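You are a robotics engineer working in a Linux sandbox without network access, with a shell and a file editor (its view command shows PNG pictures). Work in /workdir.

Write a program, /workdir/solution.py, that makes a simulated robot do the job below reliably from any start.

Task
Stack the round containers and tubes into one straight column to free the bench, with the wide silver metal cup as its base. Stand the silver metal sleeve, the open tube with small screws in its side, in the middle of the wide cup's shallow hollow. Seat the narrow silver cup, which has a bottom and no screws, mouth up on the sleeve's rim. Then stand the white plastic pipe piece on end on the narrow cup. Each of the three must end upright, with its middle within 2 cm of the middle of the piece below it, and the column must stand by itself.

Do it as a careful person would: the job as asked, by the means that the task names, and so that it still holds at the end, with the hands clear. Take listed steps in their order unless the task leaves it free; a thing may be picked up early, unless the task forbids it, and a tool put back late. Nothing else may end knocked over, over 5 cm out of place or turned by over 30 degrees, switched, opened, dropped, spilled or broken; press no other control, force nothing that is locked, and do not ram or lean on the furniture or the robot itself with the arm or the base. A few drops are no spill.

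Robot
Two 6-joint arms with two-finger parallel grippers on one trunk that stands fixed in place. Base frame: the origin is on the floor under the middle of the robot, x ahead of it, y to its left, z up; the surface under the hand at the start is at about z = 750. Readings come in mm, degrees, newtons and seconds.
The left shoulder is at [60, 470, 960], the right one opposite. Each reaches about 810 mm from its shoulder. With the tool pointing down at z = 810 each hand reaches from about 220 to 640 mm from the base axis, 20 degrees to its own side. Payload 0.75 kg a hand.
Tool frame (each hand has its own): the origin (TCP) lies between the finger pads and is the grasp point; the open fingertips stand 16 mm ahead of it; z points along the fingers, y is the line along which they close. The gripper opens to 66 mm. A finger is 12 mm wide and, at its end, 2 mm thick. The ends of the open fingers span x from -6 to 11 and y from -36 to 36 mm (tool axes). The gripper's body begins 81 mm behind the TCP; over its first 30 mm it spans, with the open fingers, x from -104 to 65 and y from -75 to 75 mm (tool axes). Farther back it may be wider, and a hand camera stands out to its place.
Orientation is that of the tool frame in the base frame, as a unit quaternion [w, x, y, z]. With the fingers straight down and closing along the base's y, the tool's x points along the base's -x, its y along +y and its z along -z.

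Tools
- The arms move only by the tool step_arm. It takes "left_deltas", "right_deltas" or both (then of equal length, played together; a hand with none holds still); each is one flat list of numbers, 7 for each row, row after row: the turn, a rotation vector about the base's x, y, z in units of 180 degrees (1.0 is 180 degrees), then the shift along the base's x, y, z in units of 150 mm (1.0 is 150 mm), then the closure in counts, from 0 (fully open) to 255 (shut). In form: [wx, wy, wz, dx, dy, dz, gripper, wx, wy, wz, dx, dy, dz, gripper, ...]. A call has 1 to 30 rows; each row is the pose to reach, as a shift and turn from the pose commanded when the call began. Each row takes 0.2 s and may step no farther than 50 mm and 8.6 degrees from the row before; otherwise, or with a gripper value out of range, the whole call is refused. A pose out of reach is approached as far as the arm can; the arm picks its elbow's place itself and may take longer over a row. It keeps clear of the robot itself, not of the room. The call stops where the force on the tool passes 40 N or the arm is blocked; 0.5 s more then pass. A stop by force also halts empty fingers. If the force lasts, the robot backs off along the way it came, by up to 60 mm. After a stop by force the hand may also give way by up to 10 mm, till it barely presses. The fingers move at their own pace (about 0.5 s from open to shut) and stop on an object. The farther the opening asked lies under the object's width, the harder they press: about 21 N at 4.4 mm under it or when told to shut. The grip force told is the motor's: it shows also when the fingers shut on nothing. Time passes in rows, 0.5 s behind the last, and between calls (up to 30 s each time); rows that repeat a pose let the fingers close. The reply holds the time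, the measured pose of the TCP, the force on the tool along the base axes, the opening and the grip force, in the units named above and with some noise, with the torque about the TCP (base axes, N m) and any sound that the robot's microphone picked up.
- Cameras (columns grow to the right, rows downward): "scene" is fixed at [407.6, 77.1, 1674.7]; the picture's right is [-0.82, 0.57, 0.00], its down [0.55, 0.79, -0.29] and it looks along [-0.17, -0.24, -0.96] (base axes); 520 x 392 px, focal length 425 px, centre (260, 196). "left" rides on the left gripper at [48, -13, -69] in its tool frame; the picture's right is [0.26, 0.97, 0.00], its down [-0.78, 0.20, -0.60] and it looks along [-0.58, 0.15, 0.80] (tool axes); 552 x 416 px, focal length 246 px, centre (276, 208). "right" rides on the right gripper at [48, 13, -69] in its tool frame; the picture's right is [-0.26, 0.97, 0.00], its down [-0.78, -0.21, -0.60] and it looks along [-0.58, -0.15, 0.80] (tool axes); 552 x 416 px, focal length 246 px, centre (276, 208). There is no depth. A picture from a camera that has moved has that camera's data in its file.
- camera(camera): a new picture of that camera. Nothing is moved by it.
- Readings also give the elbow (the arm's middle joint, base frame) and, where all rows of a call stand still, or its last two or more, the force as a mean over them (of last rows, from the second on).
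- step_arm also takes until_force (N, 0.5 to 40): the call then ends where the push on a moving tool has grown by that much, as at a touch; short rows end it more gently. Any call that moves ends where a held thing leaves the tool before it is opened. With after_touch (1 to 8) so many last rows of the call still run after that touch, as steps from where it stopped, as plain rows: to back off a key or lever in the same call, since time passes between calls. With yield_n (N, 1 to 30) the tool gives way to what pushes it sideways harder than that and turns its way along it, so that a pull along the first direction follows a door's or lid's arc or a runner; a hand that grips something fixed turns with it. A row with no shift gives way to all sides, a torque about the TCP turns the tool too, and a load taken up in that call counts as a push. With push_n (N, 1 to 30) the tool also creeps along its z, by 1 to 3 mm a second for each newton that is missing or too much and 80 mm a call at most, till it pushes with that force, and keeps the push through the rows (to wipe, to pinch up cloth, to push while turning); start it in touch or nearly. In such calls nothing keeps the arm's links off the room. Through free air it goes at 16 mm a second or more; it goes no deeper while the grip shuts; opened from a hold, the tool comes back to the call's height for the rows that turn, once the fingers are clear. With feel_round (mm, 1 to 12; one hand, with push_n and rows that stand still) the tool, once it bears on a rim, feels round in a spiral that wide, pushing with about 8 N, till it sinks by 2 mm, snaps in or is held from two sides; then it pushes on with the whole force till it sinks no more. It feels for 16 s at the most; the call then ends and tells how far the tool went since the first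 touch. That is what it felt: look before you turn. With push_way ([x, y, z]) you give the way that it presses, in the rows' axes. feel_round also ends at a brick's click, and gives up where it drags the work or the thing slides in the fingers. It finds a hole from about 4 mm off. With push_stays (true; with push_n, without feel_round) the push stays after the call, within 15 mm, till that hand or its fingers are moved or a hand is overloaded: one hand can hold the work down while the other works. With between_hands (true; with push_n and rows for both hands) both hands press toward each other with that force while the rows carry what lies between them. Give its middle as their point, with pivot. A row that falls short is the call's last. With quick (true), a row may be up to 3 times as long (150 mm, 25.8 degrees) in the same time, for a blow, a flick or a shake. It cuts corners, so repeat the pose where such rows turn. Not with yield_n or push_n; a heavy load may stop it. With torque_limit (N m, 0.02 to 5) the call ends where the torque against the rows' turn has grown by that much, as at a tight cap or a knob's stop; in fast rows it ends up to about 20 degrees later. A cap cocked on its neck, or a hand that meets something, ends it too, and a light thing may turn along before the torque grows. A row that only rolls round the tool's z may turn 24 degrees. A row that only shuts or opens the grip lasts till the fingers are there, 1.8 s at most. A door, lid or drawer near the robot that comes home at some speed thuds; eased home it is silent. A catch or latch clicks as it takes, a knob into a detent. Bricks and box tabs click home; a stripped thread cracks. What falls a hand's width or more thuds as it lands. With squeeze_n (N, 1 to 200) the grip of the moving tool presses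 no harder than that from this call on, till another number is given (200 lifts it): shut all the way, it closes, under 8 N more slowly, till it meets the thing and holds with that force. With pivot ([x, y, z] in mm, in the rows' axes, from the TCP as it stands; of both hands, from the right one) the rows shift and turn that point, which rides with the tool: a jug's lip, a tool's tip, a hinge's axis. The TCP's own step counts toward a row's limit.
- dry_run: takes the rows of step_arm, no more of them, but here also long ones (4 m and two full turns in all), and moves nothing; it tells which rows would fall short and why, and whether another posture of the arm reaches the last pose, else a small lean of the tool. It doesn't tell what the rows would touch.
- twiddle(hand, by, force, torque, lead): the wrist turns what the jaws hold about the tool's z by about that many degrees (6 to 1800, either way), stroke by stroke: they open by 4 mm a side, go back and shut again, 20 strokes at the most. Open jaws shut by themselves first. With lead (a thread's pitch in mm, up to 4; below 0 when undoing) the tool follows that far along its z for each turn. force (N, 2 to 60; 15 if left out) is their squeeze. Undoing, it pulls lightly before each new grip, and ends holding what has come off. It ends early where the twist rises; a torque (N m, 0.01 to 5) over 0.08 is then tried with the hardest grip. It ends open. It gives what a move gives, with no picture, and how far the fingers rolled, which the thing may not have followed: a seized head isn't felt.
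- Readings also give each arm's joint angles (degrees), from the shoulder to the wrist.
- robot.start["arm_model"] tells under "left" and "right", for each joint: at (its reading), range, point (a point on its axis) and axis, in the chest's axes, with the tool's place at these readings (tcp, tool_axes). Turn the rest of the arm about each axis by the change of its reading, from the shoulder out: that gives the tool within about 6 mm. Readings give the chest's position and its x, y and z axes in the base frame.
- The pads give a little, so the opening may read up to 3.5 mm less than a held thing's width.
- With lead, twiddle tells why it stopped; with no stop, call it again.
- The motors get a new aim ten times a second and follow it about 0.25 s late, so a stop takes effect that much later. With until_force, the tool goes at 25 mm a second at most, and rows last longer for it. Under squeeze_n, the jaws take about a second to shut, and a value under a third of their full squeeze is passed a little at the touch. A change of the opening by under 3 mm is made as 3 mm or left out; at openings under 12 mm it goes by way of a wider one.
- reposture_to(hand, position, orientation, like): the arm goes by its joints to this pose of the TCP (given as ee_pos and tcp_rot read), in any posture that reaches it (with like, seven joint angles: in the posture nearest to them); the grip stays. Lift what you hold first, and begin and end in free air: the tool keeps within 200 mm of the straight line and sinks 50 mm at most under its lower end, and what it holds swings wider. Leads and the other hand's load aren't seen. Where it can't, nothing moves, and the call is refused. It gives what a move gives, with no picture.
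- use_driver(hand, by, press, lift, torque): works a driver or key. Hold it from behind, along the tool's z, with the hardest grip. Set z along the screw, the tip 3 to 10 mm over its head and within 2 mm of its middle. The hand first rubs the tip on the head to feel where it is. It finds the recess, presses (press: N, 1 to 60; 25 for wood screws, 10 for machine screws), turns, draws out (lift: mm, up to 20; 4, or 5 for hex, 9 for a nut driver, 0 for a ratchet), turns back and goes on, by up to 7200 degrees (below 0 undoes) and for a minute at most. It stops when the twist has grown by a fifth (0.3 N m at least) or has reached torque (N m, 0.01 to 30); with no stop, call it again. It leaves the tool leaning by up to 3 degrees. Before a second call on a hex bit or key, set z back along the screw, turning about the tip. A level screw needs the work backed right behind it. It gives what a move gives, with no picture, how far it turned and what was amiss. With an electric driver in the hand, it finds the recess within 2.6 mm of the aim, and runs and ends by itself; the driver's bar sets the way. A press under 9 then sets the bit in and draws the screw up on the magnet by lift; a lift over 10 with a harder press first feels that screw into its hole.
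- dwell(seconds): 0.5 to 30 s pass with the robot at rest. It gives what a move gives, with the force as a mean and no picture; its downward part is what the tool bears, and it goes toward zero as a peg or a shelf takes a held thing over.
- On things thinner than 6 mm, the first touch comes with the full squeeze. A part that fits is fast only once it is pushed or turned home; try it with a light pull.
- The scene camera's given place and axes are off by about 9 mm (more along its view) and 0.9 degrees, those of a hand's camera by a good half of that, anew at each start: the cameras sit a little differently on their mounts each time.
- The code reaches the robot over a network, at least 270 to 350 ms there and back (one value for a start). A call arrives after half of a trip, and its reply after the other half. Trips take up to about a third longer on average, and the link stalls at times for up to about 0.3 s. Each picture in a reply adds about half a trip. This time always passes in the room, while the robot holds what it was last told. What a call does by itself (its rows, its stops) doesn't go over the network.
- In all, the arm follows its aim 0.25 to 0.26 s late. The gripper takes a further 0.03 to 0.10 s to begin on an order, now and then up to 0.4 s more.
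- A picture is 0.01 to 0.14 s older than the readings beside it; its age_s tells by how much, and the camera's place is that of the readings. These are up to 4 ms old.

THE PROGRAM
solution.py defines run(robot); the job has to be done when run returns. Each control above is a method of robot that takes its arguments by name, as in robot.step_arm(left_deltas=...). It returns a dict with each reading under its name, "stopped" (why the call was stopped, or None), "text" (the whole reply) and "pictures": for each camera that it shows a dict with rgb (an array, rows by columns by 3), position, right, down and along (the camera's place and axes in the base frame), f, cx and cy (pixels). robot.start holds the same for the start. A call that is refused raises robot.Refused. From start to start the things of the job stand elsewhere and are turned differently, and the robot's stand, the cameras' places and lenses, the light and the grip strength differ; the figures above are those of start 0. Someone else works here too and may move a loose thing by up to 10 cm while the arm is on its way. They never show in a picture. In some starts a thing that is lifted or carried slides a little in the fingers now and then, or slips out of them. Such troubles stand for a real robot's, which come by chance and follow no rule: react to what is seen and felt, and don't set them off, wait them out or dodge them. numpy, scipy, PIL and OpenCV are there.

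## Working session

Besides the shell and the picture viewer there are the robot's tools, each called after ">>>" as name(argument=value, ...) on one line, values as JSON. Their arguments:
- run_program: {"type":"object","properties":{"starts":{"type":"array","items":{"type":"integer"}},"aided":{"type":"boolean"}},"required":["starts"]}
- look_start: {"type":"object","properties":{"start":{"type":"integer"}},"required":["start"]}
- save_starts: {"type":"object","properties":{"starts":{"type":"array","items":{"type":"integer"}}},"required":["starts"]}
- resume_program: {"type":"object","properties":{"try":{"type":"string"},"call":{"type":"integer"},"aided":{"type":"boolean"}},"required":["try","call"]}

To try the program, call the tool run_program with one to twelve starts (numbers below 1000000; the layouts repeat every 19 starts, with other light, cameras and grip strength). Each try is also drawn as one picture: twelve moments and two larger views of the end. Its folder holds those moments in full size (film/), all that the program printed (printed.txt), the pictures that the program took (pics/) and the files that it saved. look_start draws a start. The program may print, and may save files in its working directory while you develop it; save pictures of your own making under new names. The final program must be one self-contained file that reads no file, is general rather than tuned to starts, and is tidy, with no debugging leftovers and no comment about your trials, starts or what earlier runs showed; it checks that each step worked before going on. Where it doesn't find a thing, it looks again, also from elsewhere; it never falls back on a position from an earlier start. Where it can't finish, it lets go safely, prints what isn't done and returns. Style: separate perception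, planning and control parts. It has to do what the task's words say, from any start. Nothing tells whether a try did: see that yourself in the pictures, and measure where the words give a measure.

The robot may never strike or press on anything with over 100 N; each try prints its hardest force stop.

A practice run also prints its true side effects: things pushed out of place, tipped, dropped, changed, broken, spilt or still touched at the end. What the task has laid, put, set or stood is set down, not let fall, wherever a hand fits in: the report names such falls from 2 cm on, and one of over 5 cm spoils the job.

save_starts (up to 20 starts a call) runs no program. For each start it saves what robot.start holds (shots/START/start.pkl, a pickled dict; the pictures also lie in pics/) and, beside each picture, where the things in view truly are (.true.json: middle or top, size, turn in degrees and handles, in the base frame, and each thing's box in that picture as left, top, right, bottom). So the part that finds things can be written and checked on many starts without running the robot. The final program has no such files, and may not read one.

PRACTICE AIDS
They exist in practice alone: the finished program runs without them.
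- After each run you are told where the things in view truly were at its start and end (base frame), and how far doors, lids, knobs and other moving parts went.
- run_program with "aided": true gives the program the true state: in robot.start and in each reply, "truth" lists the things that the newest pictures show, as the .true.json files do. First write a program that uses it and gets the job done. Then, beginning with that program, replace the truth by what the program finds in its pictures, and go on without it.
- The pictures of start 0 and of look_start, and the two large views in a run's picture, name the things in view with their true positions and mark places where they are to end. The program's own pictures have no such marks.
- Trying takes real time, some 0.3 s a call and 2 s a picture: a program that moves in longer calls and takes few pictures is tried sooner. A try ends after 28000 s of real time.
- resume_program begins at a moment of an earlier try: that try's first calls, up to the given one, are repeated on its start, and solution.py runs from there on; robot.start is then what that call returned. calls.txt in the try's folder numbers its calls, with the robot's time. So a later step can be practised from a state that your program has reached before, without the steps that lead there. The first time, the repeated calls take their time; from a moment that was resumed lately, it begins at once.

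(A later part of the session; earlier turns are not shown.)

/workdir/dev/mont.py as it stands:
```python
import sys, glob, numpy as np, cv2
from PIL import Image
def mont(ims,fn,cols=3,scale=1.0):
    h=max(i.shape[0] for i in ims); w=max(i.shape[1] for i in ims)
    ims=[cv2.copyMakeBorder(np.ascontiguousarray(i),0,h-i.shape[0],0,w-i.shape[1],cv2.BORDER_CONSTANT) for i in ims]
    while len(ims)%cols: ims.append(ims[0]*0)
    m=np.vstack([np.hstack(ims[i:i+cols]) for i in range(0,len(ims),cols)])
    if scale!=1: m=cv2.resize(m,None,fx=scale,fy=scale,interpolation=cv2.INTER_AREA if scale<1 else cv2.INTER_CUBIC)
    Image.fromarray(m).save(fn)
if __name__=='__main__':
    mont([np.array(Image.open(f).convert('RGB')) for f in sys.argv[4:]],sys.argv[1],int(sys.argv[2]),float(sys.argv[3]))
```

```bash
cd /workdir; cat src/c_estimate.py src/d_plan.py
```

```text
# ======================================================================================
# Estimation
# ======================================================================================

TIP = np.array([3.7, 0.0, TIP_Z])  # midway between the fingertips, in tool axes


class Chain:
    """The kinematics of one arm's six joints."""

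    def __init__(self, model, chest):
        self.moving = [index for index, (low, high) in enumerate(model["range"]) if high > low]
        self.home = np.radians(model["at"])[self.moving]
        self.limits = np.radians(model["range"])[self.moving]
        self.home_points = chest.apply(np.array(model["point"])[self.moving])
        self.home_axes = unit(np.array(model["axis"])[self.moving]) @ chest.R.T
        self.home_tool = chest @ Pose(orthonormal(model["tool_axes"]), np.array(model["tcp"]))
        self.shoulder, elbow, self.home_wrist = self.home_points[[1, 2, 4]]
        self.wrist = self.home_tool.inverse().apply(self.home_wrist)  # in tool axes
        self.span = np.linalg.norm(elbow - self.shoulder) + np.linalg.norm(self.home_wrist - elbow)

    def frames(self, joints):
        """The tool's pose, and a point and the axis of each joint."""
        link, points, axes = Pose(np.eye(3), np.zeros(3)), [], []
        for point, axis, angle in zip(self.home_points, self.home_axes, joints - self.home):
            points.append(link.apply(point))
            axes.append(link.R @ axis)
            rotation = turn(angle * axis)
            link = link @ Pose(rotation, point - rotation @ point)
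        return link @ self.home_tool, np.array(points), np.array(axes)

    def tool(self, joints):
        return self.frames(joints)[0]

    def solve(self, goal, joints):
        """The joint angles near `joints` that put the tool at `goal`, or None."""
        scale = np.array([1.0] * 3 + [200.0] * 3)
        for _ in range(40):
            tool, points, axes = self.frames(joints)
            error = scale * np.r_[goal.p - tool.p, turn_between(tool.R, goal.R)]
            if np.abs(error).max() < 0.01:
                return joints
            rates = scale * np.hstack([np.cross(axes, tool.p - points), axes])
            step = np.linalg.solve(rates @ rates.T + np.eye(6), rates @ error)
            joints = joints + step * min(1.0, 0.4 / np.abs(step).max())
        return None


@dataclass(frozen=True)
class View:
    """A hand camera's picture, with the joint readings at which it was taken."""
    hand: str
    joints: np.ndarray
    picture: Picture


class Estimate:
    """A Kalman filter over the errors of the joint readings, the turn of the hand cameras on their
    mounts, the height of the bench and the places of the standing pieces."""

    JOINT_ERROR = np.array([1.2, 1.5, 1.5, 2.5, 2.5, 2.5]) * DEG
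    JOINT_DRIFT = 0.12 * DEG  # how much these errors change in a move of 100 mm
    BENCH = 18

    def __init__(self, chains):
        self.chains = chains
        self.mounts = {}
        self.levels = {}  # for each piece whose place is known, the height of its top over the bench
        self.last_seen_from = {}
        self.state = np.zeros(27)
        self.state[self.BENCH] = BENCH_Z
        self.covariance = np.diag(np.r_[np.tile(np.r_[self.JOINT_ERROR, [0.35 * DEG] * 3], 2), 2.0, np.ones(8)] ** 2)

    @staticmethod
    def hand_slots(hand):
        return 9 * HANDS.index(hand) + np.arange(9)

    @staticmethod
    def piece_slots(shape):
        return 19 + 2 * COLUMN.index(shape) + np.arange(2)

    @property
    def bench(self):
        return self.state[self.BENCH]

    def joint_errors(self, hand):
        return self.state[self.hand_slots(hand)[:6]]

    def tool(self, hand, joints):
        return self.chains[hand].tool(joints + self.joint_errors(hand))

    def mount(self, hand):
        rotation = turn(self.state[self.hand_slots(hand)[6:]])
        return Pose(rotation, TIP - rotation @ TIP) @ self.mounts[hand]

    def camera(self, hand, joints):
        return self.tool(hand, joints) @ self.mount(hand)

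    def piece(self, shape):
        if shape not in self.levels:
            return None
        return Piece(shape, np.r_[self.state[self.piece_slots(shape)], self.bench + self.levels[shape]], UP)

    def pieces(self, but=None):
        return [self.piece(shape) for shape in self.levels if shape is not but]

    def put(self, shape, place, level, spread):
        """Take the piece to stand within about `spread` of `place`, whatever was known of it."""
        slots = self.piece_slots(shape)
        self.levels[shape] = level
        self.state[slots] = place[:2]
        self.covariance[slots, :] = self.covariance[:, slots] = 0
        self.covariance[slots, slots] = spread ** 2

    def forget(self, shape):
        self.levels.pop(shape, None)

    def note_move(self, hand, joints):
        travel = np.linalg.norm(joints - self.last_seen_from.get(hand, joints)) * 400
        self.last_seen_from[hand] = joints
        slots = self.hand_slots(hand)[:6]
        self.covariance[slots, slots] += self.JOINT_DRIFT ** 2 * min(travel / 100 + 0.03, 2.0) / 4

    def rates(self, view, point, shape=None):
        """How the place and the lean of something at `point`, as this view shows them, change with the state."""
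        tool, points, axes = self.chains[view.hand].frames(view.joints + self.joint_errors(view.hand))
        points, axes = np.vstack([points, np.tile(tool.apply(TIP), (3, 1))]), np.vstack([axes, tool.R.T])
        rates = np.zeros((5, len(self.state)))
        rates[:, self.hand_slots(view.hand)] = -np.hstack([np.cross(axes, point - points), axes[:, :2]]).T
        rates[2, self.BENCH] = 1
        if shape:
            rates[[0, 1], self.piece_slots(shape)] = 1
        return rates

    def doubt(self, view, point, shape=None):
        """How far off along x, y and z, and how much leaning, something at `point` may appear in this view."""
        rates = self.rates(view, point, shape)
        spread = 2.5 * np.sqrt(np.diag(rates @ self.covariance @ rates.T))
        return spread[:3], max(spread[3:].max(), 1.5 * DEG)

    def absorb(self, view, sighting, limit=25.0):
        """Learn from a sighting, unless it is too far from what is expected."""
        shape = sighting.piece.shape
        noise = sighting.noise(view.picture)
        in_camera = sighting.piece.moved(view.picture.pose.inverse())
        before = self.state.copy()
        for _ in range(3):
            seen, top = in_camera.moved(self.camera(view.hand, view.joints)), self.piece(shape).top
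            rates = self.rates(view, top, shape)
            error = np.r_[seen.top - top, np.cross(UP, seen.axis)[:2]] + rates @ (self.state - before)
            weight = np.linalg.inv(rates @ self.covariance @ rates.T + noise)
            gain = self.covariance @ rates.T @ weight
            self.state = before + gain @ error
        self.last = (error, error @ weight @ error)  # DEV
        if error @ weight @ error > limit:
            self.state = before
            return False
        self.covariance -= gain @ rates @ self.covariance
        self.covariance = (self.covariance + self.covariance.T) / 2
        return True


class Tracker:
    """Keeps the estimate in step with what the pictures show."""

    NEAR = 300.0  # a piece that is told apart from nearer than this overrules what was known

    def __init__(self, estimate):
        self.estimate = estimate
        self.placed = set()    # the pieces that have been stood on the column
        self.last_places = {}  # of the pieces that have gone missing
        self.screw_votes = np.zeros(60)

    def screws(self, shape):
        """The heading of the line of the piece's screws, if it has any and they have been seen."""
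        return self.screw_votes.argmax() * 3 * DEG if shape is SLEEVE and self.screw_votes.max() > 1 else None

    def seat(self, shape):
        """Where the piece's foot belongs."""
        return self.estimate.piece(BELOW[shape]).top - sinks(shape) * UP

    def offset(self, shape):
        """How far the piece is from the middle of the one below it; infinite unless it stands on that one."""
        below = self.estimate.piece(BELOW[shape])
        if below is None or self.estimate.levels.get(shape) != column_level(shape):
            return np.inf
        return apart(self.estimate.piece(shape).top, below.top)

    def lose(self, shape, place=None):
        self.last_places[shape] = self.estimate.piece(shape).top if place is None else place
        self.estimate.forget(shape)

    def levels(self, shape):
        return sorted({shape.height, column_level(shape) if shape in self.placed else shape.height})

    def wanted(self, shapes):
        return [(shape, self.estimate.bench + level) for shape in shapes for level in self.levels(shape)]

    def adopt(self, piece, spread):
        """Take the piece to stand where it was seen, with the lower part of the column if it stands that high."""
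        estimate, shape = self.estimate, piece.shape
        level = min(self.levels(shape), key=lambda level: abs(estimate.bench + level - piece.top[2]))
        lower = COLUMN[:COLUMN.index(shape)] if level > shape.height else ()
        for other in estimate.pieces(but=shape):
            if other.shape not in lower and apart(other.top, piece.top) < max(other.shape.radius, shape.radius):
                self.lose(other.shape)
        for part in lower:
            if estimate.piece(part) is None or apart(estimate.piece(part).top, piece.top) > SLEEVE.radius:
                estimate.put(part, piece.top, column_level(part), spread)
        estimate.put(shape, piece.top, level, spread)
        if shape is SLEEVE:
            self.screw_votes[:] = 0

    def overview(self, picture, shapes):
        """Look for these pieces in a picture of the scene camera."""
        for sighting in identify(picture, self.wanted(shapes), 20.0, 2 * DEG, self.estimate.pieces()).values():
            self.adopt(sighting.piece, 16.0)

    def scan(self, view, held=None):
        """Tell apart the pieces in a hand camera's picture; gives the shapes that were seen."""
        estimate, picture = self.estimate, view.picture
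        picture.pose = estimate.camera(view.hand, view.joints)
        slack, lean = estimate.doubt(view, picture.pose.apply(np.array([0, 0, 250.0])))
        slack, lean = np.clip(slack[2], 8, 25), min(lean, 5 * DEG)
        fixed = [piece for piece in estimate.pieces() if self.offsets_in_column(piece.shape)] + ([held] if held else [])
        loose = [shape for shape in COLUMN if all(shape is not piece.shape for piece in fixed)]
        seen, taken_from = set(), picture.pose
        for shape, sighting in identify(picture, self.wanted(loose), slack, lean, fixed).items():
            near = np.linalg.norm(sighting.piece.top - taken_from.p) < self.NEAR
            if estimate.piece(shape) is not None and estimate.absorb(view, sighting):
                seen.add(shape)
            elif near or (estimate.piece(shape) is None
                          and not any(same_spot(picture, sighting.piece, other) for other in estimate.pieces())):
                self.adopt(sighting.piece, 60.0)
                if estimate.absorb(view, sighting):
                    seen.add(shape)
                else:
                    self.lose(shape)
            if shape is SLEEVE and shape in seen:
                self.screw_votes += screw_evidence(picture, sighting.piece, estimate.pieces(but=shape))
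        return seen

    def offsets_in_column(self, shape):
        """Whether the piece is part of a column of two or more."""
        return self.offset(shape if shape in BELOW else SLEEVE) < np.inf

    def in_view(self, view, shape, held):
        """Whether enough of the piece's mouth should show past the held piece."""
        places = visible_edges(view.picture, self.estimate.piece(shape), self.estimate.pieces(but=shape) + [held])[2]
        return (places == "mouth").sum() > 18

    def follow(self, view, shape, held=None):
        """Look for the piece where it should be; tells whether it is there."""
        estimate, picture = self.estimate, view.picture
        picture.pose = estimate.camera(view.hand, view.joints)
        expected, others = estimate.piece(shape), estimate.pieces(but=shape) + ([held] if held else [])
        slack, lean = estimate.doubt(view, expected.top, shape)
        for slack in (max(slack.max(), 4.0), max(slack.max(), 12.0)):
            sighting = fit_piece(picture, expected, others, slack, lean)
            if sighting and sighting.seen > 0.2 and sighting.mouth > 0.5 and sighting.score > 0.5:
                break
        else:
            return False
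        if not estimate.absorb(view, sighting):
            estimate.put(shape, expected.top, estimate.levels[shape], slack)
            if not estimate.absorb(view, sighting):
                return False
        if shape is SLEEVE and held is None:
            self.screw_votes += screw_evidence(picture, sighting.piece, others)
        return True

    def in_hand(self, view, held):
        """The held piece in the camera's axes, or None; `held` is how it last lay there."""
        camera = view.picture.pose
        sighting = fit_held(view.picture, held.moved(camera), camera @ self.estimate.mount(view.hand).inverse())
        return sighting.piece.moved(camera.inverse()) if sighting and sighting.score > 0.4 else None


# ======================================================================================
# Planning
# ======================================================================================

GRIP_DEPTH = 21.0    # of the fingertips under a piece's top
STAND_OFF = 85.0     # along the fingers, for a close look at a piece
LOOK_OFF = 170.0     # along the fingers, for a first look at it
CARRY_GAP = 18.0     # between a carried piece and what it passes over
ENTRY_LEAN = 12 * DEG  # of a piece that is led into a close hollow


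def hand_pose(point, heading, tilt):
    """The pose with the fingertips at `point`, the fingers leaning by `tilt` to point toward `heading`."""
    rotation = turn(heading * UP) @ turn([0, -tilt, 0]) @ np.diag([-1.0, 1.0, -1.0])
    return Pose(rotation, point - rotation @ TIP)


def pick_pose(piece, heading, tilt):
    """The pose in which the middle of the pads' touch lies on the piece's axis."""
    return backed_off(hand_pose(piece.top - 0.6 * GRIP_DEPTH * UP, heading, tilt), -0.4 * GRIP_DEPTH / np.cos(tilt))


def place_pose(held, foot, heading, lean=0.0):
    """The pose that puts the foot of `held`, given in tool axes, at `foot`; its top leans back toward the arm."""
    rotation = hand_pose(foot, 0, 0).R
    axis = rotation @ held.axis
    righting = turn(np.cross(axis, UP) / np.sinc(angle_between(axis, UP) / np.pi))
    rotation = turn(heading * UP) @ turn([0, -lean, 0]) @ righting @ rotation
    return Pose(rotation, foot - rotation @ held.foot)


def backed_off(pose, distance):
    return pose.shifted(-distance * pose.R[:, 2])


def raised_to(pose, level, point=TIP):
    """The pose, raised as far as needed to bring `point`, given in tool axes, up to `level`."""
    return pose.shifted(max(level - pose.apply(point)[2], 0) * UP)


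def fits_closely(shape):
    return 0 < BELOW[shape].bore - shape.radius < 3


def hand_outline(camera):
    """Points on the open hand, in tool axes."""
    fingers = [(x + lean * back, side * (y + flare * back), TIP_Z - back)
               for back in range(0, 81, 16) for x, lean in ((-6, -0.2), (11, 0.2)) for side in (-1, 1)
               for y, flare in ((33, 0.1), (36, 0.42))]
    body = [(x, y, z) for x in np.linspace(-104, 65, 8) for y in np.linspace(-75, 75, 7) for z in (-81, -111)]
    wrist = [(x, y, z) for x in (-50, 0, 50) for y in (-50, 0, 50) for z in (-150, -200, -240)]
    lens = camera + [(x, y, z) for x in (-18, 18) for y in (-22, 0, 22) for z in (-20, 5)]
    return np.vstack([fingers, body, wrist, lens])


@dataclass(frozen=True)
class Grip:
    hand: str
    tilt: float
    heading: float

    def pose(self, piece):
        return pick_pose(piece, self.heading, self.tilt)

    def resembles(self, other):
        return other.hand == self.hand and other.tilt == self.tilt and abs(other.heading - self.heading) < 6 * DEG


class Planner:
    def __init__(self, estimate):
        self.estimate = estimate

    def joints_for(self, hand, pose, near=None):
        """The joint readings at which the tool truly is at `pose`, or None."""
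        chain, errors = self.estimate.chains[hand], self.estimate.joint_errors(hand)
        if self.stretch(hand, pose) > 0.993:
            return None
        joints = chain.solve(pose, chain.home if near is None else near + errors)
        return None if joints is None else joints - errors

    def stretch(self, hand, pose):
        chain = self.estimate.chains[hand]
        return np.linalg.norm(pose.apply(chain.wrist) - chain.shoulder) / chain.span

    def bearing(self, hand, point):
        return float(np.arctan2(*(point - self.estimate.chains[hand].shoulder)[1::-1]))

    def within_reach(self, hand, pose):
        """The pose, drawn in toward the shoulder as far as needed."""
        for _ in range(60):
            if self.stretch(hand, pose) < 0.975:
                break
            pose = pose.shifted(-5 * forward(self.bearing(hand, pose.p)))
        return pose

    def carry_level(self, shape):
        """The height at which the foot of this piece passes over the others."""
        return max([other.top[2] for other in self.estimate.pieces(but=shape)] + [self.estimate.bench + PIPE.height]) + CARRY_GAP

    def travel_level(self):
        """The height at which the fingertips pass over everything on the bench."""
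        return self.estimate.bench + column_level(COLUMN[-1]) + 35

    def strain(self, hand, poses, obstacles):
        """How awkward these poses are: near the arm's limits or near other pieces; infinite if one is impossible."""
        limits = self.estimate.chains[hand].limits
        stretch = max(self.stretch(hand, pose) for pose in poses)
        if stretch > 0.985:
            return np.inf
        outline = hand_outline(self.estimate.mount(hand).p)
        points = np.vstack([pose.apply(outline) for pose in poses])
        room = min([piece.distance(points).min() for piece in obstacles] + [points[:, 2].min() - self.estimate.bench + 10])
        if room < 3:
            return np.inf
        joints, bend = None, np.inf
        for pose in poses:
            joints = self.joints_for(hand, pose, joints)
            if joints is None or abs(joints[3]) > 100 * DEG or joints[4] < 12 * DEG \
                    or min((joints - limits[:, 0]).min(), (limits[:, 1] - joints).min()) < 6 * DEG:
                return np.inf
            bend = min(bend, joints[4])
        return (max(stretch - 0.93, 0) / 0.03) ** 2 + (max(30 - room, 0) / 10) ** 2 + (max(30 - bend / DEG, 0) / 10) ** 2

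    def best_heading(self, hand, point, poses, obstacles, dislike=lambda heading: 0.0):
        """The cost and the best heading of a hand at `point` that has to take the `poses(heading)`."""
        best = (np.inf, None)
        for swing in sorted(np.arange(-100, 101, 10) * DEG, key=abs):
            heading = self.bearing(hand, point) + swing
            cost = (swing / (50 * DEG)) ** 2 + 0.5 * (heading / (90 * DEG)) ** 2 + dislike(heading)
            if cost < best[0]:
                cost += self.strain(hand, poses(heading), obstacles)
                best = min(best, (cost, heading), key=lambda option: option[0])
        return best

    def picking(self, hand, piece, tilt, screws, former):
        def poses(heading):
            pose = pick_pose(piece, heading, tilt)
            lift = max(self.carry_level(piece.shape) - piece.foot[2], 0) * UP
            return [pose, backed_off(pose, STAND_OFF / 2), backed_off(pose, STAND_OFF), pose.shifted(lift)]

        def dislike(heading):
            change = 0.0 if former is None or former.resembles(Grip(hand, tilt, heading)) else 0.6
            off_screws = np.pi / 2 if screws is None else np.arcsin(abs(np.cos(heading - screws)))
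            return np.inf if off_screws < 33 * DEG else change + (max(55 * DEG - off_screws, 0) / (20 * DEG)) ** 2

        return self.best_heading(hand, piece.top, poses, self.estimate.pieces(but=piece.shape), dislike)

    def placing(self, hand, held, seat):
        """The cost and the best heading for standing `held`, given in tool axes, with its foot at `seat`."""
        def poses(heading):
            pose = place_pose(held, seat, heading)
            over = raised_to(pose, self.carry_level(held.shape), held.foot)
            leaning = [place_pose(held, seat + sinks(held.shape) * UP, heading, ENTRY_LEAN)] * fits_closely(held.shape)
            return [pose, backed_off(pose, STAND_OFF), over] + leaning

        beside = [other for other in self.estimate.pieces(but=held.shape) if apart(other.top, seat) > 25]
        return self.best_heading(hand, seat, poses, beside)

    def grip(self, piece, seat, screws=None, former=None):
        """The best way to take `piece` so that it can be stood at `seat`; a `former` choice is favoured."""
        best = (np.inf, None)
        for tilt in sorted(np.arange(5, 51, 5) * DEG, key=lambda tilt: abs(tilt - 16 * DEG)):
            for hand in HANDS:
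                cost = ((tilt - 16 * DEG) / (14 * DEG)) ** 2 + (former is not None and former.hand != hand)
                if cost < best[0]:
                    pick_cost, heading = self.picking(hand, piece, tilt, screws, former)
                    cost += pick_cost
                if cost < best[0]:
                    cost += self.placing(hand, piece.moved(pick_pose(piece, heading, tilt).inverse()), seat)[0]
                if cost < best[0]:
                    best = (cost, Grip(hand, tilt, heading))
        self.cost = best[0]  # DEV
        if best[1] is None:
            raise Trouble(f"no hand can take the {piece.shape.name} and reach the column with it")
        return best[1]

    def lookout(self, hand, point, distance):
        """A pose from which the hand's camera has a clear view of `point`, or None."""
        for tilt in np.array([10, 20, 0, 30, 40]) * DEG:
            pose = raised_to(backed_off(hand_pose(point, 0.6 * self.bearing(hand, point), tilt), distance), self.travel_level())
            if self.strain(hand, [pose], ()) < 1.5:
                return pose
        return None

    def sweep(self, hands, around):
        """Hands and poses that look over the whole bench, beginning near the point `around`."""
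        (near, far), (right, left) = BENCH_AREA
        points = [np.array([x, y, self.estimate.bench + 60]) for x in np.linspace(near + 60, far - 110, 4)
                  for y in np.linspace(right + 150, left - 150, 4)]
        for point in [np.r_[around[:2], self.estimate.bench + 60]] + sorted(points, key=lambda p: apart(p, around)):
            hand = min(hands, key=lambda hand: apart(point, self.estimate.chains[hand].shoulder))
            pose = self.lookout(hand, point, 210.0)
            if pose:
                yield hand, pose

    def side_views(self, view, held, base, over):
        """Poses near `over` from which the held piece hides little of `base`, the best first."""
        taken_from, options = view.picture.pose @ self.estimate.mount(view.hand).inverse(), []
        for ahead, aside, up in product((-40, -20, 0, 20), (-80, -60, -40, 40, 60, 80), (0, 25)):
            pose = over.shifted(ahead * np.cross(over.R[:, 1], UP) + aside * over.R[:, 1] + up * UP)
            places = visible_edges(view.picture, base.moved(taken_from @ pose.inverse()), [held.moved(taken_from)])[2]
            options.append(((places == "mouth").sum() + 0.2 * len(places) - 0.25 * np.linalg.norm(pose.p - over.p), pose))
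        for _, pose in sorted(options, key=lambda option: -option[0]):
            if self.strain(view.hand, [pose], self.estimate.pieces()) < np.inf:
                yield pose

    def free_spot(self, hand, held, near):
        """A place on the bench near `near` where the held piece can be stood, and the heading for it."""
        for distance, angle in product((0, 40, 80, 120), np.radians([180, 135, 225, 90, 270])):
            spot = np.r_[near[:2], self.estimate.bench] + distance * forward(angle)
            if all(apart(spot, other.top) > other.shape.radius + SCREW_REACH + 15 for other in self.estimate.pieces()):
                heading = self.placing(hand, held, spot)[1]
                if heading is not None:
                    return spot, heading
        raise Trouble(f"there is no room to put the {held.shape.name} down")
```

```bash
cd /workdir; cat src/e_arm.py src/f_job.py
```

```text
# ======================================================================================
# Control
# ======================================================================================

def read_tool(reply, hand):
    w, x, y, z = reply[f"{hand}_tcp_rot"]
    return Pose(Rotation.from_quat([x, y, z, w]).as_matrix(), np.array(reply[f"{hand}_ee_pos"]))


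def read_camera(shot):
    return Pose(orthonormal([shot["right"], shot["down"], shot["along"]]), np.array(shot["position"], float))


class Arm:
    """Moves one hand to true poses.  A joint only starts once its aim leads it by its friction band, so the
    lead of each joint is tracked and is swung over wherever that joint has to turn back."""

    BAND = np.array([0.14, 0.3, 0.42, 0.16, 0.24, 0.21]) * DEG
    SHOULDER_BAND, SHOULDER_SAG = 0.0019 * DEG, 0.0035 * DEG  # for each mm that the wrist reaches out
    STILL = np.array([0.02, 0.025, 0.025, 0.06, 0.06, 0.15]) * DEG

    def __init__(self, robot, hand, planner):
        self.robot, self.hand, self.planner, self.estimate = robot, hand, planner, planner.estimate
        self.chain = self.estimate.chains[hand]
        self.lead = np.zeros(6)
        self.closure = 0
        self.note(robot.start)
        shot = robot.start["pictures"][hand]
        self.read_mount = read_tool(robot.start, hand).inverse() @ read_camera(shot)

    @property
    def pose(self):
        return self.estimate.tool(self.hand, self.joints)

    def note(self, reply):
        angles = np.radians(reply[f"{self.hand}_joint angles"])[self.chain.moving]
        self.joints = self.refined(read_tool(reply, self.hand), angles)
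        self.width = reply[f"{self.hand}_grip_width"]

    def refined(self, tool, angles):
        joints = self.chain.solve(tool, angles)
        return angles if joints is None or np.abs(joints - angles).max() > 3 * DEG else joints

    def view(self):
        shot = self.robot.camera(camera=self.hand)["pictures"][self.hand]
        read = self.chain.tool(self.joints)
        self.joints = self.refined(read.shifted(shot["position"] - read.apply(self.read_mount.p)), self.joints)
        self.estimate.note_move(self.hand, self.joints)
        picture = Picture(shot, self.estimate.camera(self.hand, self.joints))
        picture.block_fingers(self.pose, self.width)
        return View(self.hand, self.joints, picture)

    def band_and_sag(self, joints):
        reach = np.linalg.norm((self.chain.tool(joints).apply(self.chain.wrist) - self.chain.shoulder)[:2])
        shoulder = np.eye(6)[1] * reach
        return self.BAND + self.SHOULDER_BAND * shoulder, self.SHOULDER_SAG * shoulder

    def aim(self, joints, lead):
        band, sag = self.band_and_sag(joints)
        return self.chain.tool(joints - sag + lead * band)

    def send(self, start, aims):
        """Run the aims as rows, each given from `start`; tells why the robot stopped, if it did."""
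        rows, previous = [], start
        for aim in aims:
            count = int(max(np.linalg.norm(aim.p - previous.p) / 45,
                            np.linalg.norm(turn_between(previous.R, aim.R)) / (8 * DEG))) + 1
            rows += [previous.toward(aim, (index + 1) / count) for index in range(count)]
            previous = aim
        for first in range(0, len(rows), 30):
            deltas = [[*turn_between(start.R, row.R) / np.pi, *(row.p - start.p) / 150] for row in rows[first:first + 30]]
            flat = [value for delta in deltas for value in (*map(float, delta), self.closure)]
            try:
                reply = self.robot.step_arm(**{f"{self.hand}_deltas": flat})
            except self.robot.Refused as refusal:
                return str(refusal)
            self.note(reply)
            if reply["stopped"]:
                return reply["stopped"]
            start = rows[first:first + 30][-1]
        return None

    def go(self, *goals, speed=150.0, swing=1.0):
        """Move along straight lines through the goals.  `swing` is the share of a lead's swing that is made."""
        pose, joints, lead = self.pose, self.joints, self.lead
        first, start, aims, turned = joints, self.aim(joints, lead), [], np.zeros(6)
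        for goal in goals:
            length = max(np.linalg.norm(goal.p - pose.p), 250 * np.linalg.norm(turn_between(pose.R, goal.R)))
            count = int(np.ceil(1.4 * length / (0.2 * speed)))
            driven = joints
            for share in np.linspace(0, 1, count + 1)[1:]:
                joints = self.planner.joints_for(self.hand, pose.toward(goal, share * share * (3 - 2 * share)), joints)
                if joints is None:
                    raise Trouble(f"the {self.hand} hand cannot reach that far")
                moves = np.abs(joints - driven) > self.STILL
                turned = np.where(moves, np.sign(joints - driven), turned)
                lead = np.where(moves, lead + swing * (turned - lead), lead)
                driven = np.where(moves, joints, driven)
                aims.append(self.aim(joints, lead))
            pose = goal
        stopped = self.send(start, aims + aims[-1:])
        if stopped:
            self.lead = np.zeros(6)
            raise Trouble(f"the {self.hand} arm was stopped: {stopped}")
        self.lead = np.clip(lead + (joints - self.joints) / self.band_and_sag(joints)[0], -1, 1)
        followed = (turned != 0) & (np.abs(self.joints - first) > 3 * self.STILL)
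        self.lead[followed] = turned[followed]

    def settle(self, goal, sideways=0.6, vertical=1.5, tries=5):
        """Correct the pose until it is within these distances of the goal."""
        for _ in range(tries):
            error = self.pose.apply(TIP) - goal.apply(TIP)
            self.trace(goal)  # DEV
            if np.linalg.norm(error[:2]) < sideways and abs(error[2]) < vertical:
                return True
            self.go(goal, speed=40.0, swing=0.85)
        self.trace(goal)  # DEV
        return False

    def set_fingers(self, closure):
        self.closure = closure
        here = self.pose
        self.send(here, [here] * 3)

    def grips(self, shape):
        """Whether the fingers are shut on something as wide as this piece."""
        return self.closure > 0 and -4.0 < self.width - 2 * shape.radius < 1.5


@dataclass
class Load:
    """A piece in a hand."""
    arm: Arm
    in_camera: Piece
    origin: np.ndarray

    @property
    def shape(self):
        return self.in_camera.shape

    @property
    def in_tool(self):
        return self.in_camera.moved(self.arm.estimate.mount(self.arm.hand))

    @property
    def piece(self):
        return self.in_tool.moved(self.arm.pose)


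class Job:
    """Builds the column piece by piece.  After any trouble it looks at how things stand and goes on from there."""

    PATIENCE = 20     # troubles before giving up
    OFF_CENTRE = 9.0  # a piece that ends farther off the one below it is set again

    def __init__(self, robot):
        self.robot = robot
        start = robot.start
        chest = Pose(orthonormal(start["chest axes"]), np.array(start["chest position"]))
        self.estimate = Estimate({hand: Chain(start["arm_model"][hand], chest) for hand in HANDS})
        self.tracker = Tracker(self.estimate)
        self.planner = Planner(self.estimate)
        self.arms = {hand: Arm(robot, hand, self.planner) for hand in HANDS}
        for hand, arm in self.arms.items():
            self.estimate.mounts[hand] = fit_mount(start["pictures"][hand], arm.read_mount, arm.width)[0]
        self.load = None

    # ---- the order of the work ----

    def work(self):
        troubles = 0
        while self.next_shape() and troubles < self.PATIENCE:
            try:
                self.recover()
                self.search()
                if self.next_shape():
                    self.load = self.load or self.fetch(self.next_shape())
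                    self.deliver()
            except Trouble as trouble:
                print(f"Trying again: {trouble}.")
                troubles += 1
                if "nowhere" in str(trouble): return  # DEV

    def next_shape(self):
        if self.load:
            return self.load.shape
        for shape, above in zip(COLUMN[1:], COLUMN[2:] + (None,)):
            covered = above is not None and self.tracker.offset(above) < np.inf
            if self.tracker.offset(shape) > self.OFF_CENTRE and not covered:
                return shape
        return None

    def recover(self):
        """Open and withdraw a hand that has lost its piece or never got hold of it."""
        if self.load and not self.load.arm.grips(self.load.shape):
            self.tracker.lose(self.load.shape, self.load.piece.top)
            self.load = None
        for arm in self.arms.values():
            if arm.closure and not self.load:
                arm.set_fingers(0)
                self.robot.dwell(seconds=1.0)
                self.withdraw(arm)

    def finish(self):
        """Leave the hands empty and clear, and tell how the job stands."""
        for step in (self.recover, self.put_back, *(lambda arm=arm: self.park(arm) for arm in self.arms.values())):
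            try:
                step()
            except Trouble as trouble:
                print(f"While clearing the hands: {trouble}.")
        for shape in COLUMN[1:]:
            offset = self.tracker.offset(shape)
            if offset <= 20:
                print(f"The {shape.name} stands {offset:.0f} mm from the middle of the {BELOW[shape].name}.")
            else:
                print(f"Not done: the {shape.name} does not stand in the middle of the {BELOW[shape].name}.")

    # ---- getting about ----

    def travel(self, arm, goal):
        level = self.planner.travel_level() + (self.load.shape.height if self.load else 0)
        over = [self.planner.within_reach(arm.hand, raised_to(pose, level)) for pose in (arm.pose, goal)]
        arm.go(*over, *([] if goal.apply(TIP)[2] >= level or self.load else [goal]), speed=120.0 if self.load else 200.0)

    def withdraw(self, arm):
        for distance, speed in ((35, 35.0), (STAND_OFF - 35, 90.0)):
            arm.go(self.planner.within_reach(arm.hand, backed_off(arm.pose, distance)), speed=speed)

    def park(self, arm):
        shoulder = arm.chain.shoulder
        goal = hand_pose(np.array([shoulder[0] + 190, 0.85 * shoulder[1], self.estimate.bench + 300]), 0, 0)
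        if np.linalg.norm(arm.pose.p - goal.p) > 60:
            self.travel(arm, goal)

    def make_way_for(self, hand):
        for other in HANDS:
            if other != hand:
                self.park(self.arms[other])
        return self.arms[hand]

    # ---- looking ----

    def missing(self):
        shapes = [BELOW[self.load.shape]] if self.load else COLUMN
        return [shape for shape in shapes if self.estimate.piece(shape) is None]

    def overview(self):
        if self.missing():
            shot = self.robot.camera(camera="scene")["pictures"]["scene"]
            self.tracker.overview(Picture(shot, read_camera(shot)), self.missing())

    def search(self):
        """Look from one place after another until it is known where the pieces are."""
        self.overview()
        if not self.missing():
            return
        around = self.tracker.last_places.get(self.missing()[0], np.mean(BENCH_AREA, axis=1).tolist() + [0])
        for hand, pose in self.planner.sweep([self.load.arm.hand] if self.load else HANDS, np.array(around)):
            arm = self.make_way_for(hand)
            self.travel(arm, pose)
            self.tracker.scan(arm.view(), self.load and self.load.piece)
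            self.overview()
            if not self.missing():
                return
        raise Trouble(f"the {self.missing()[0].name} is nowhere to be seen")

    def look_at(self, arm, shape, around=False):
        """Check that the piece is where it should be; with `around`, also what kind it is and what else is in view."""
        view, expected = arm.view(), self.estimate.piece(shape)
        seen = around and shape in self.tracker.scan(view)
        if not seen and self.estimate.piece(shape) and not self.tracker.follow(view, shape):
            self.tracker.lose(shape)
        piece = self.estimate.piece(shape)
        if piece is None or (not around and apart(piece.top, expected.top) > 12):
            self.withdraw(arm)
            self.tracker.scan(arm.view())
            raise Trouble(f"the {shape.name} is not where it was")
        return piece

    def look_at_load(self):
        """See how the held piece lies in the hand."""
        load, view = self.load, self.load.arm.view()
        in_camera = self.tracker.in_hand(view, load.in_camera)
        if in_camera is None:
            raise Trouble(f"the {load.shape.name} is not to be seen in the hand")
        load.in_camera = in_camera
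        return view

    # ---- taking a piece ----

    def choose_grip(self, shape, former=None):
        if self.estimate.piece(shape) is None or self.estimate.piece(BELOW[shape]) is None:
            raise Trouble("a piece is not where it was")
        return self.planner.grip(self.estimate.piece(shape), self.tracker.seat(shape), self.tracker.screws(shape), former)

    def approach(self, shape):
        """Look at the column and then at the piece, until a hand stands over the piece with a grip that suits both."""
        grip, hand, gaps = self.choose_grip(shape), None, []
        for _ in range(8):
            if grip.hand != hand:
                hand, gaps = grip.hand, [LOOK_OFF, STAND_OFF]
                arm = self.make_way_for(hand)
                pose = self.planner.lookout(hand, self.estimate.piece(BELOW[shape]).top, 130.0)
                if pose:
                    self.travel(arm, pose)
                    self.look_at(arm, BELOW[shape], around=True)
                    self.choose_grip(shape, grip)
            before = self.estimate.piece(shape)
            self.travel(arm, self.planner.within_reach(hand, backed_off(grip.pose(before), gaps[0])))
            piece = self.look_at(arm, shape, around=True)
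            former, grip = grip, self.choose_grip(shape, grip)
            print(grip.hand, grip.tilt / DEG, grip.heading / DEG, self.planner.cost, self.tracker.screws(shape), self.tracker.screw_votes.max())  # DEV
            if len(gaps) > 1:
                gaps.pop(0)
            elif grip.resembles(former) and apart(piece.top, before.top) < 15:
                return arm, grip
        raise Trouble(f"no steady way to take the {shape.name} was found")

    def fetch(self, shape):
        arm, grip = self.approach(shape)
        piece = self.estimate.piece(shape)
        for gap in (55, 32):
            arm.go(backed_off(grip.pose(piece), gap), speed=60.0)
            arm.settle(backed_off(grip.pose(piece), gap), 1.5, 3.0)
            piece = self.look_at(arm, shape)
        arm.settle(backed_off(grip.pose(piece), 30), 0.8, 2.0)
        for gap in (13, 0):
            goal = backed_off(grip.pose(piece), gap)
            arm.go(goal, speed=25.0)
            if arm.pose.p[2] - goal.p[2] > 5:
                self.withdraw(arm)
                raise Trouble(f"a finger came down on the {shape.name}")
        arm.settle(goal, 1.5, 2.5, tries=2)
        held = self.look_at(arm, shape).moved(arm.pose.inverse())
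        arm.set_fingers(255)
        print("width", arm.width, "held", held.top, held.axis)  # DEV
        if not arm.grips(shape):
            self.tracker.lose(shape)
            raise Trouble(f"the fingers did not shut on the {shape.name}")
        self.estimate.forget(shape)
        held = replace(held, top=held.top * [1, 0, 1])
        return Load(arm, held.moved(self.estimate.mount(arm.hand).inverse()), piece.foot)

    # ---- setting it down ----

    def lift(self):
        arm = self.load.arm
        goal = raised_to(arm.pose, self.planner.carry_level(self.load.shape), self.load.in_tool.foot)
        arm.go(arm.pose.toward(goal, 0.25), speed=35.0)
        arm.go(goal, speed=70.0)

    def over(self, seat, heading):
        held = self.load.in_tool
        return raised_to(place_pose(held, seat, heading), self.planner.carry_level(held.shape), held.foot)

    def deliver(self):
        load, arm, shape, base = self.load, self.load.arm, self.load.shape, BELOW[self.load.shape]
        self.lift()
        view = self.look_at_load()
        heading = self.planner.placing(arm.hand, load.in_tool, self.tracker.seat(shape))[1]
        if heading is None:
            self.put_back()
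            raise Trouble(f"the {arm.hand} hand cannot reach the column with the {shape.name}")
        over = self.over(self.tracker.seat(shape), heading)
        for pose in islice(self.planner.side_views(view, load.in_tool, self.estimate.piece(base), over), 2):
            arm.go(pose, speed=110.0)
            if self.tracker.follow(self.look_at_load(), base, load.piece):
                break
        else:
            self.tracker.lose(base)
            raise Trouble(f"the {base.name} is not where it was")
        arm.go(self.over(self.tracker.seat(shape), heading), speed=60.0)
        if fits_closely(shape):
            self.lead_in(heading)
        else:
            self.hover(heading, sinks(shape) + 9)
        self.lower(self.tracker.seat(shape), heading)
        self.let_go(column_level(shape))
        self.tracker.placed.add(shape)
        self.look_at(arm, shape)

    def hover(self, heading, height, ahead=0.0, lean=0.0):
        """Hold the piece at this height over its seat, and correct that by what the camera shows."""
        load = self.load

        def goal():
            return place_pose(load.in_tool, self.tracker.seat(load.shape) + height * UP + ahead * forward(heading), heading, lean)

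        load.arm.go(goal(), speed=35.0)
        for _ in range(3):
            before = goal()
            load.arm.settle(before, 1.0, 2.0, tries=3)
            view = self.look_at_load()
            shown = [part for part in COLUMN[:COLUMN.index(load.shape)] if self.tracker.in_view(view, part, load.piece)]
            if shown and not self.tracker.follow(view, shown[-1], load.piece):
                raise Trouble(f"the {shown[-1].name} is not to be seen under the {load.shape.name}")
            if np.linalg.norm(goal().p - before.p) < 2.0:
                break
        load.arm.settle(goal(), 0.7, 1.5, tries=4)

    def lead_in(self, heading):
        """A close fit goes in leaning, low edge first; that edge centres the cup, and the piece is righted in it."""
        load, depth = self.load, sinks(self.load.shape)
        self.hover(heading, depth + 10, 4.0, ENTRY_LEAN)
        mouth = self.tracker.seat(load.shape) + depth * UP
        path = ((3.0, 3.0, 1.0), (-1.0, -1.0, 1.0), (-5.0, -1.5, 0.9), (-13.0, -1.0, 0.0))
        for height, ahead, share in path:
            load.arm.go(place_pose(load.in_tool, mouth + height * UP + ahead * forward(heading), heading, share * ENTRY_LEAN), speed=15.0)
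            print("   entry", height, load.piece.foot - mouth)  # DEV
            if load.piece.foot[2] - mouth[2] > height + 4:
                raise Trouble(f"the {load.shape.name} caught on the rim")

    def lower(self, seat, heading):
        """Lower the piece until it stands on the seat."""
        load = self.load
        if load.piece.foot[2] - seat[2] > 12:
            load.arm.go(place_pose(load.in_tool, seat + 7 * UP, heading), speed=25.0)
            load.arm.settle(place_pose(load.in_tool, seat + 6 * UP, heading), 1.0, 2.0, tries=2)
        for _ in range(3):
            load.arm.go(place_pose(load.in_tool, seat - 1.5 * UP, heading), speed=15.0)
            load.in_camera = self.tracker.in_hand(load.arm.view(), load.in_camera) or load.in_camera
            print("   lower", load.piece.foot - seat, load.piece.axis[:2] / DEG, load.arm.force)  # DEV
            if load.piece.foot[2] - seat[2] < 1.5 and angle_between(load.piece.axis, UP) < 5 * DEG:
                return
        if load.piece.foot[2] - seat[2] > 5:
            raise Trouble(f"the {load.shape.name} does not come down on its seat")

    def let_go(self, level):
        load, self.load = self.load, None
        self.estimate.put(load.shape, load.piece.foot, level, 3.0)
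        load.arm.set_fingers(0)
        self.withdraw(load.arm)

    def put_back(self):
        """Stand the held piece, if there is one, on the bench again."""
        if self.load:
            self.lift()
            spot, heading = self.planner.free_spot(self.load.arm.hand, self.load.in_tool, self.load.origin)
            self.load.arm.go(self.over(spot, heading), speed=100.0)
            self.lower(spot, heading)
            self.let_go(self.load.shape.height)


def run(robot):
    job = Job(robot)
    job.work()
    job.finish()
```

```bash
cd /workdir; cat dev/harness.py dev/build.sh dev/ed.py dev/lib.py; cat dev/x_entry.py; ls dev runs
```

```text
# ---------------------------------------------------------------- development harness
import pickle as _pk, traceback as _tb, time as _time
from PIL import Image as _Im
np.set_printoptions(suppress=True, precision=2, linewidth=200)
_TN={'metal sleeve':SLEEVE,'wide metal cup':WIDE_CUP,'narrow metal cup':NARROW_CUP,'pipe offcut':PIPE}
class _Spy:
    def __init__(s, r): s.r=r; s.start=r.start; s.Refused=r.Refused; s.log=[]; s.n=0; s.truth={}; s.clock=0; s.now=[]; s.tr(r.start)
    def tr(s,o):
        if o.get('truth'): s.now=o['truth']
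        for t in o.get('truth') or []:
            if t['name'] in _TN:
                old=s.truth.get(t['name']); load=_job and _job[0].load
                if old and np.linalg.norm(np.subtract(old['centre'],t['centre']))>4 and not (load and load.shape is _TN[t['name']]):
                    print(f'   [{s.n}] TRUTH moved',t['name'],old['centre'],t['centre'],'tilt',t['tilt'])
                s.truth[t['name']]=t
    def __getattr__(s, n):
        def f(**k):
            if s.n>900: raise RuntimeError('too many calls')
            o=getattr(s.r,n)(**k); s.n+=1; s.log.append((n,k,{a:b for a,b in o.items() if a not in('pictures','truth')})); s.tr(o); s.clock=o.get('clock',s.clock)
            if o.get('stopped'): print(f'   [{s.n}] STOPPED',o['stopped'])
            for l in o['text'].split('\n'):
                if 'sound' in l or 'thud' in l or 'hear' in l: print('   TEXT',l)
            return o
        return f
_job=[]
_init=Job.__init__
def _init2(self,r):
    _job.append(self); _init(self,r)
Job.__init__=_init2
_print=print
def print(*a):
    l=' '.join(str(x) for x in a); _log.write(l+'\n'); _log.flush()
    if not l.startswith((' ','left','right','width')) or 'TRUTH' in l: _print(l.strip()[:1800 if 'Traceback' in l else 130])
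_log=open('log.txt','w')
_spy=None; _pics=[]; _views=[]
def _trace(self, goal):
    print(f'   [{_spy.n}] settle {self.hand[0]} err',self.pose.apply(TIP)-goal.apply(TIP),'lead',self.lead)
Arm.trace=_trace
_note=Arm.note
def _note2(self, reply):
    _note(self, reply); self.force=np.array(reply[self.hand+'_wrist_force'])
Arm.note=_note2
def _flush():
    while _pics:
        p=_pics.pop(); keep=p.pose
        im=np.clip(255*(p.rgb/np.percentile(p.rgb,98))**.8,0,255).astype(np.uint8)
        for pose,piece,others in p.fits:
            p.pose=pose; P,_,pl=visible_edges(p,piece,others)
            for u,k in zip(p.project(P),pl):
                u=np.round(u).astype(int); im[u[1],u[0]]=(255,0,0) if k=='mouth' else (0,255,0)
        p.pose=keep
        cv2.putText(im,f'{p.number} {p.hand}',(4,14),0,.5,(255,255,0))
        _Im.fromarray(im).save(f'ov_{p.number:03d}.jpg',quality=93,subsampling=0)
_picture=Arm.view
def _picture2(self):
    _flush()
    v=_picture(self); p=v.picture; p.number=_spy.n; p.fits=[]; _pics.append(p); p.hand=self.hand; E=self.estimate; load=_job[0].load
    _views.append(dict(n=p.number,hand=p.hand,pose=(p.pose.R,p.pose.p),tool=(self.pose.R,self.pose.p),width=self.width,bench=E.bench,truth=_spy.now,
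        known=[(k.shape.name,k.top,k.axis) for k in E.pieces()],held=load and (load.shape.name,load.piece.top,load.piece.axis)))
    return v
Arm.view=_picture2
_fit=fit_piece
_quiet=[0]
def fit_piece(picture, guess, others=(), slack=6.0, lean=3*DEG):
    s=_fit(picture, guess, others, slack, lean)
    if not _quiet[0]:
        if s is None: print(f'   [{_spy.n}] fit {guess.shape.name}: none')
        else:
            print(f'   [{_spy.n}] fit {guess.shape.name} d={np.linalg.norm(s.piece.top-picture.pose.p):.0f} slack {slack:.1f} top',s.piece.top,'shift',s.piece.top-guess.top,'axis',s.piece.axis/DEG,f'm{s.mouth:.2f} b{s.body:.2f} seen{s.seen:.2f}')
            if hasattr(picture,'fits'): picture.fits.append((picture.pose,s.piece,list(others)))
    return s
def _wrap(name):
    g=globals().get(name)
    def w(picture,*a,**k):
        _quiet[0]+=1
        try: f=g(picture,*a,**k)
        finally: _quiet[0]-=1
        for s in (f.values() if isinstance(f,dict) else f):
            t=[t for n,t in _spy.truth.items() if _TN[n] is s.piece.shape]
            print(f'   [{_spy.n}] {name}',s.piece.shape.name,f'd={np.linalg.norm(s.piece.top-picture.pose.p):.0f}',s.piece.top,s.piece.axis,f'm{s.mouth:.2f} b{s.body:.2f} seen{s.seen:.2f}',('off',s.piece.middle-t[0]['centre']) if t else '')
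            if hasattr(picture,'fits'): picture.fits.append((picture.pose,s.piece,[]))
        return f
    if g: globals()[name]=w
_wrap('identify'); _wrap('find_fallen')
_absorb=Estimate.absorb
def _absorb2(self,view,sighting,*a,**k):
    ok=_absorb(self,view,sighting,*a,**k)
    print('      absorb',sighting.piece.shape.name,ok,self.last[0][:3],self.last[0][3:]/DEG,'chi2 %.1f'%self.last[1],'->',self.piece(sighting.piece.shape).top)
    return ok
Estimate.absorb=_absorb2
_run=run
def run(robot):
    global _spy
    _spy=_Spy(robot); t0=_time.process_time()
    try: _run(_spy)
    except Exception: print(_tb.format_exc())
    finally:
        print('calls',_spy.n,'clock',_spy.clock,'cpu %.0f'%(_time.process_time()-t0)); _flush()
        _pk.dump(_spy.log,open('log.pkl','wb')); _pk.dump(_views,open('views.pkl','wb'))
#!/bin/bash
# build.sh dev [extra.py] | final
cd /workdir
if [ "$1" = final ]; then cat src/*.py | grep -v '# DEV$' > solution.py; else cat src/*.py $2 dev/harness.py > solution.py; fi
python -m py_compile solution.py && wc -l solution.py
import os; os.chdir('/workdir')
def sub(fn,a,b):
    fn='src/'+[f for f in sorted(os.listdir('src')) if f.startswith(fn)][0]
    s=open(fn).read(); assert s.count(a)==1,(fn,a,s.count(a)); open(fn,'w').write(s.replace(a,b))
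def cut(fn,a,b,new):
    """replace from the start of a up to (not including) b"""
    fn='src/'+[f for f in sorted(os.listdir('src')) if f.startswith(fn)][0]
    s=open(fn).read(); assert s.count(a)==1,(fn,a,s.count(a)); i=s.index(a); j=s.index(b,i+1) if b else len(s); open(fn,'w').write(s[:i]+new+s[j:])
import glob
for _f in sorted(glob.glob('/workdir/src/*.py')): exec(compile(open(_f).read(),_f,'exec'))
import pickle, json, sys
sys.path.insert(0,'/workdir/dev')
from mont import mont
np.set_printoptions(suppress=True,precision=2,linewidth=200)
TN={'metal sleeve':SLEEVE,'wide metal cup':WIDE_CUP,'narrow metal cup':NARROW_CUP,'pipe offcut':PIPE}
def campose(p): return Pose(orthonormal([p['right'],p['down'],p['along']]),np.array(p['position'],float))
def toolpose(d,h):
    q=d[h+'_tcp_rot']; return Pose(Rotation.from_quat([*q[1:],q[0]]).as_matrix(),np.array(d[h+'_ee_pos'],float))
def draw(pic,pieces,scale=2,im=None):
    if im is None:
        im=np.clip(255*(pic.rgb/np.percentile(pic.rgb,98))**.8,0,255).astype(np.uint8); im[pic.blocked>0,2]=120
        im=cv2.resize(im,None,fx=scale,fy=scale,interpolation=cv2.INTER_CUBIC)
    for p in pieces:
        P,_,pl=visible_edges(pic,p,[o for o in pieces if o is not p and o.shape is not p.shape])
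        for u,k in zip(pic.project(P),pl):
            u=np.round((u+.5)*scale-.5).astype(int); im[u[1]:u[1]+1+(scale>2),u[0]:u[0]+1+(scale>2)]=(255,0,0) if k=='mouth' else (0,255,0)
    return im
from PIL import Image
import os
BY={s.name:s for s in COLUMN}
def views(d):
    V=pickle.load(open(d+'/views.pkl','rb')); F=[f for f in sorted(glob.glob(d+'/pics/*.png')) if 'scene' not in f and not os.path.basename(f).startswith('000_')]
    assert len(F)==len(V),(d,len(F),len(V))
    for v,f in zip(V,F): v['file']=f
    return {v['n']:v for v in V}
def pic(v):
    j=json.load(open(v['file'][:-3]+'json')); j['rgb']=np.array(Image.open(v['file']).convert('RGB'))
    p=Picture(j,Pose(*v['pose'])); p.block_fingers(Pose(*v['tool']),v['width']); return p
def known(v): return [Piece(BY[n],t,a) for n,t,a in v['known']]
def held(v): return v['held'] and Piece(BY[v['held'][0]],*v['held'][1:])

def _lead(self, heading):
    load=self.load; arm=load.arm; depth=sinks(PIPE); fw=forward(heading); sd=np.cross(UP,fw)
    def tr():
        p=_spy.truth['pipe offcut'];c=_spy.truth['narrow metal cup']
        return np.array(p['centre'])-c['centre'],np.array(c['centre']),c['tilt']
    for lean,(ex,ey) in [(l,e) for e in ((0,0),(0,2),(0,-2),(2.5,0),(-2.5,0),(0,3.5),(0,-3.5)) for l in (0,12)][:10]+[(12,(0,3.5)),(12,(0,-3.5))]:
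        if lean==0 and (ex or ey): lean=17
        L=lean*DEG; rs=25*np.sin(L)
        try: self.hover(heading, depth+5+rs, 4.0*(lean>0), L)
        except Trouble as t: print('X hover',t); arm.go(arm.pose.shifted(15*UP)); continue
        mouth=self.tracker.seat(PIPE)+depth*UP; off=ex*fw+ey*sd; c0=tr()[1]
        path=((0.6*rs,3.0,1.0),(-0.2*rs,-1.0,1.0),(-rs,-1.5,0.9),(-rs-8,-1.0,0.0)) if lean else ((-4,0,0),(-10,0,0))
        out=[]; ok=True
        if ex or ey: arm.settle(place_pose(load.in_tool,mouth+off+(5+rs)*UP+4*fw,heading,L),0.7,1.5,3)
        for height,ahead,share in path:
            arm.go(place_pose(load.in_tool,mouth+off+height*UP+ahead*fw,heading,share*L),speed=15.0)
            f=load.piece.foot-mouth; out.append('%.0f,%.0f,%.0f'%(f@fw-ahead-ex,f@sd-ey,f[2]-height))
            if f[2]>height+4: ok=False; break
        a0=load.in_tool.axis
        try: self.look_at_load()
        except Trouble as t: print('X',t)
        d,c,tilt=tr()
        print('X',lean,(ex,ey),'IN' if ok else 'no',' '.join(out),'dz',d[2]-63.5,'cup %.0f,%.0f'%((c-c0)@fw,(c-c0)@sd),tilt,'piv %.0f'%(angle_between(a0,load.in_tool.axis)/DEG))
        if ok:
            s=self.estimate.piece(SLEEVE).top; arm.go(place_pose(load.in_tool,np.r_[s[:2],mouth[2]-12],heading),speed=15.)
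            self.estimate.put(NARROW_CUP,load.piece.foot,150.,2)
        else: self.estimate.put(NARROW_CUP,mouth,150.,3)
        arm.go(raised_to(arm.pose,mouth[2]+12,load.in_tool.foot),speed=25.)
    _lead0(self,heading)
_lead0=Job.lead_in; Job.lead_in=_lead
dev:
ba.py
build.sh
common.py
crop.png
crop.py
det0.pkl
det30.pkl
ed.py
em.py
fing.py
harness.py
jm.py
jm2.py
jm3.py
jm4.py
jm5.py
jm6.py
left0.png
left1.png
lib.py
list.py
m.png
mont.py
prof.py
prof2.py
prof3.py
right0.png
right1.png
scene0.png
scene1.png
slips.py
src_v1
t_det.py
t_det2.py
t_held.py
t_id.py
t_lay.py
t_plan.py
t_screw.py
v1.py
x_entry.py
x_noise.py
x_pipe.py
x_pipe2.py

runs:
002_start0
003_start8
004_start2
004_start8
005_start1
005_start14
005_start6
005_start9
008_start0
009_start0
010_start4
011_start0
011_start4
012_start4
013_start4
014_start4
015_start4
016_start0
016_start16
016_start4
017_start0
017_start1
017_start2
017_start9
```

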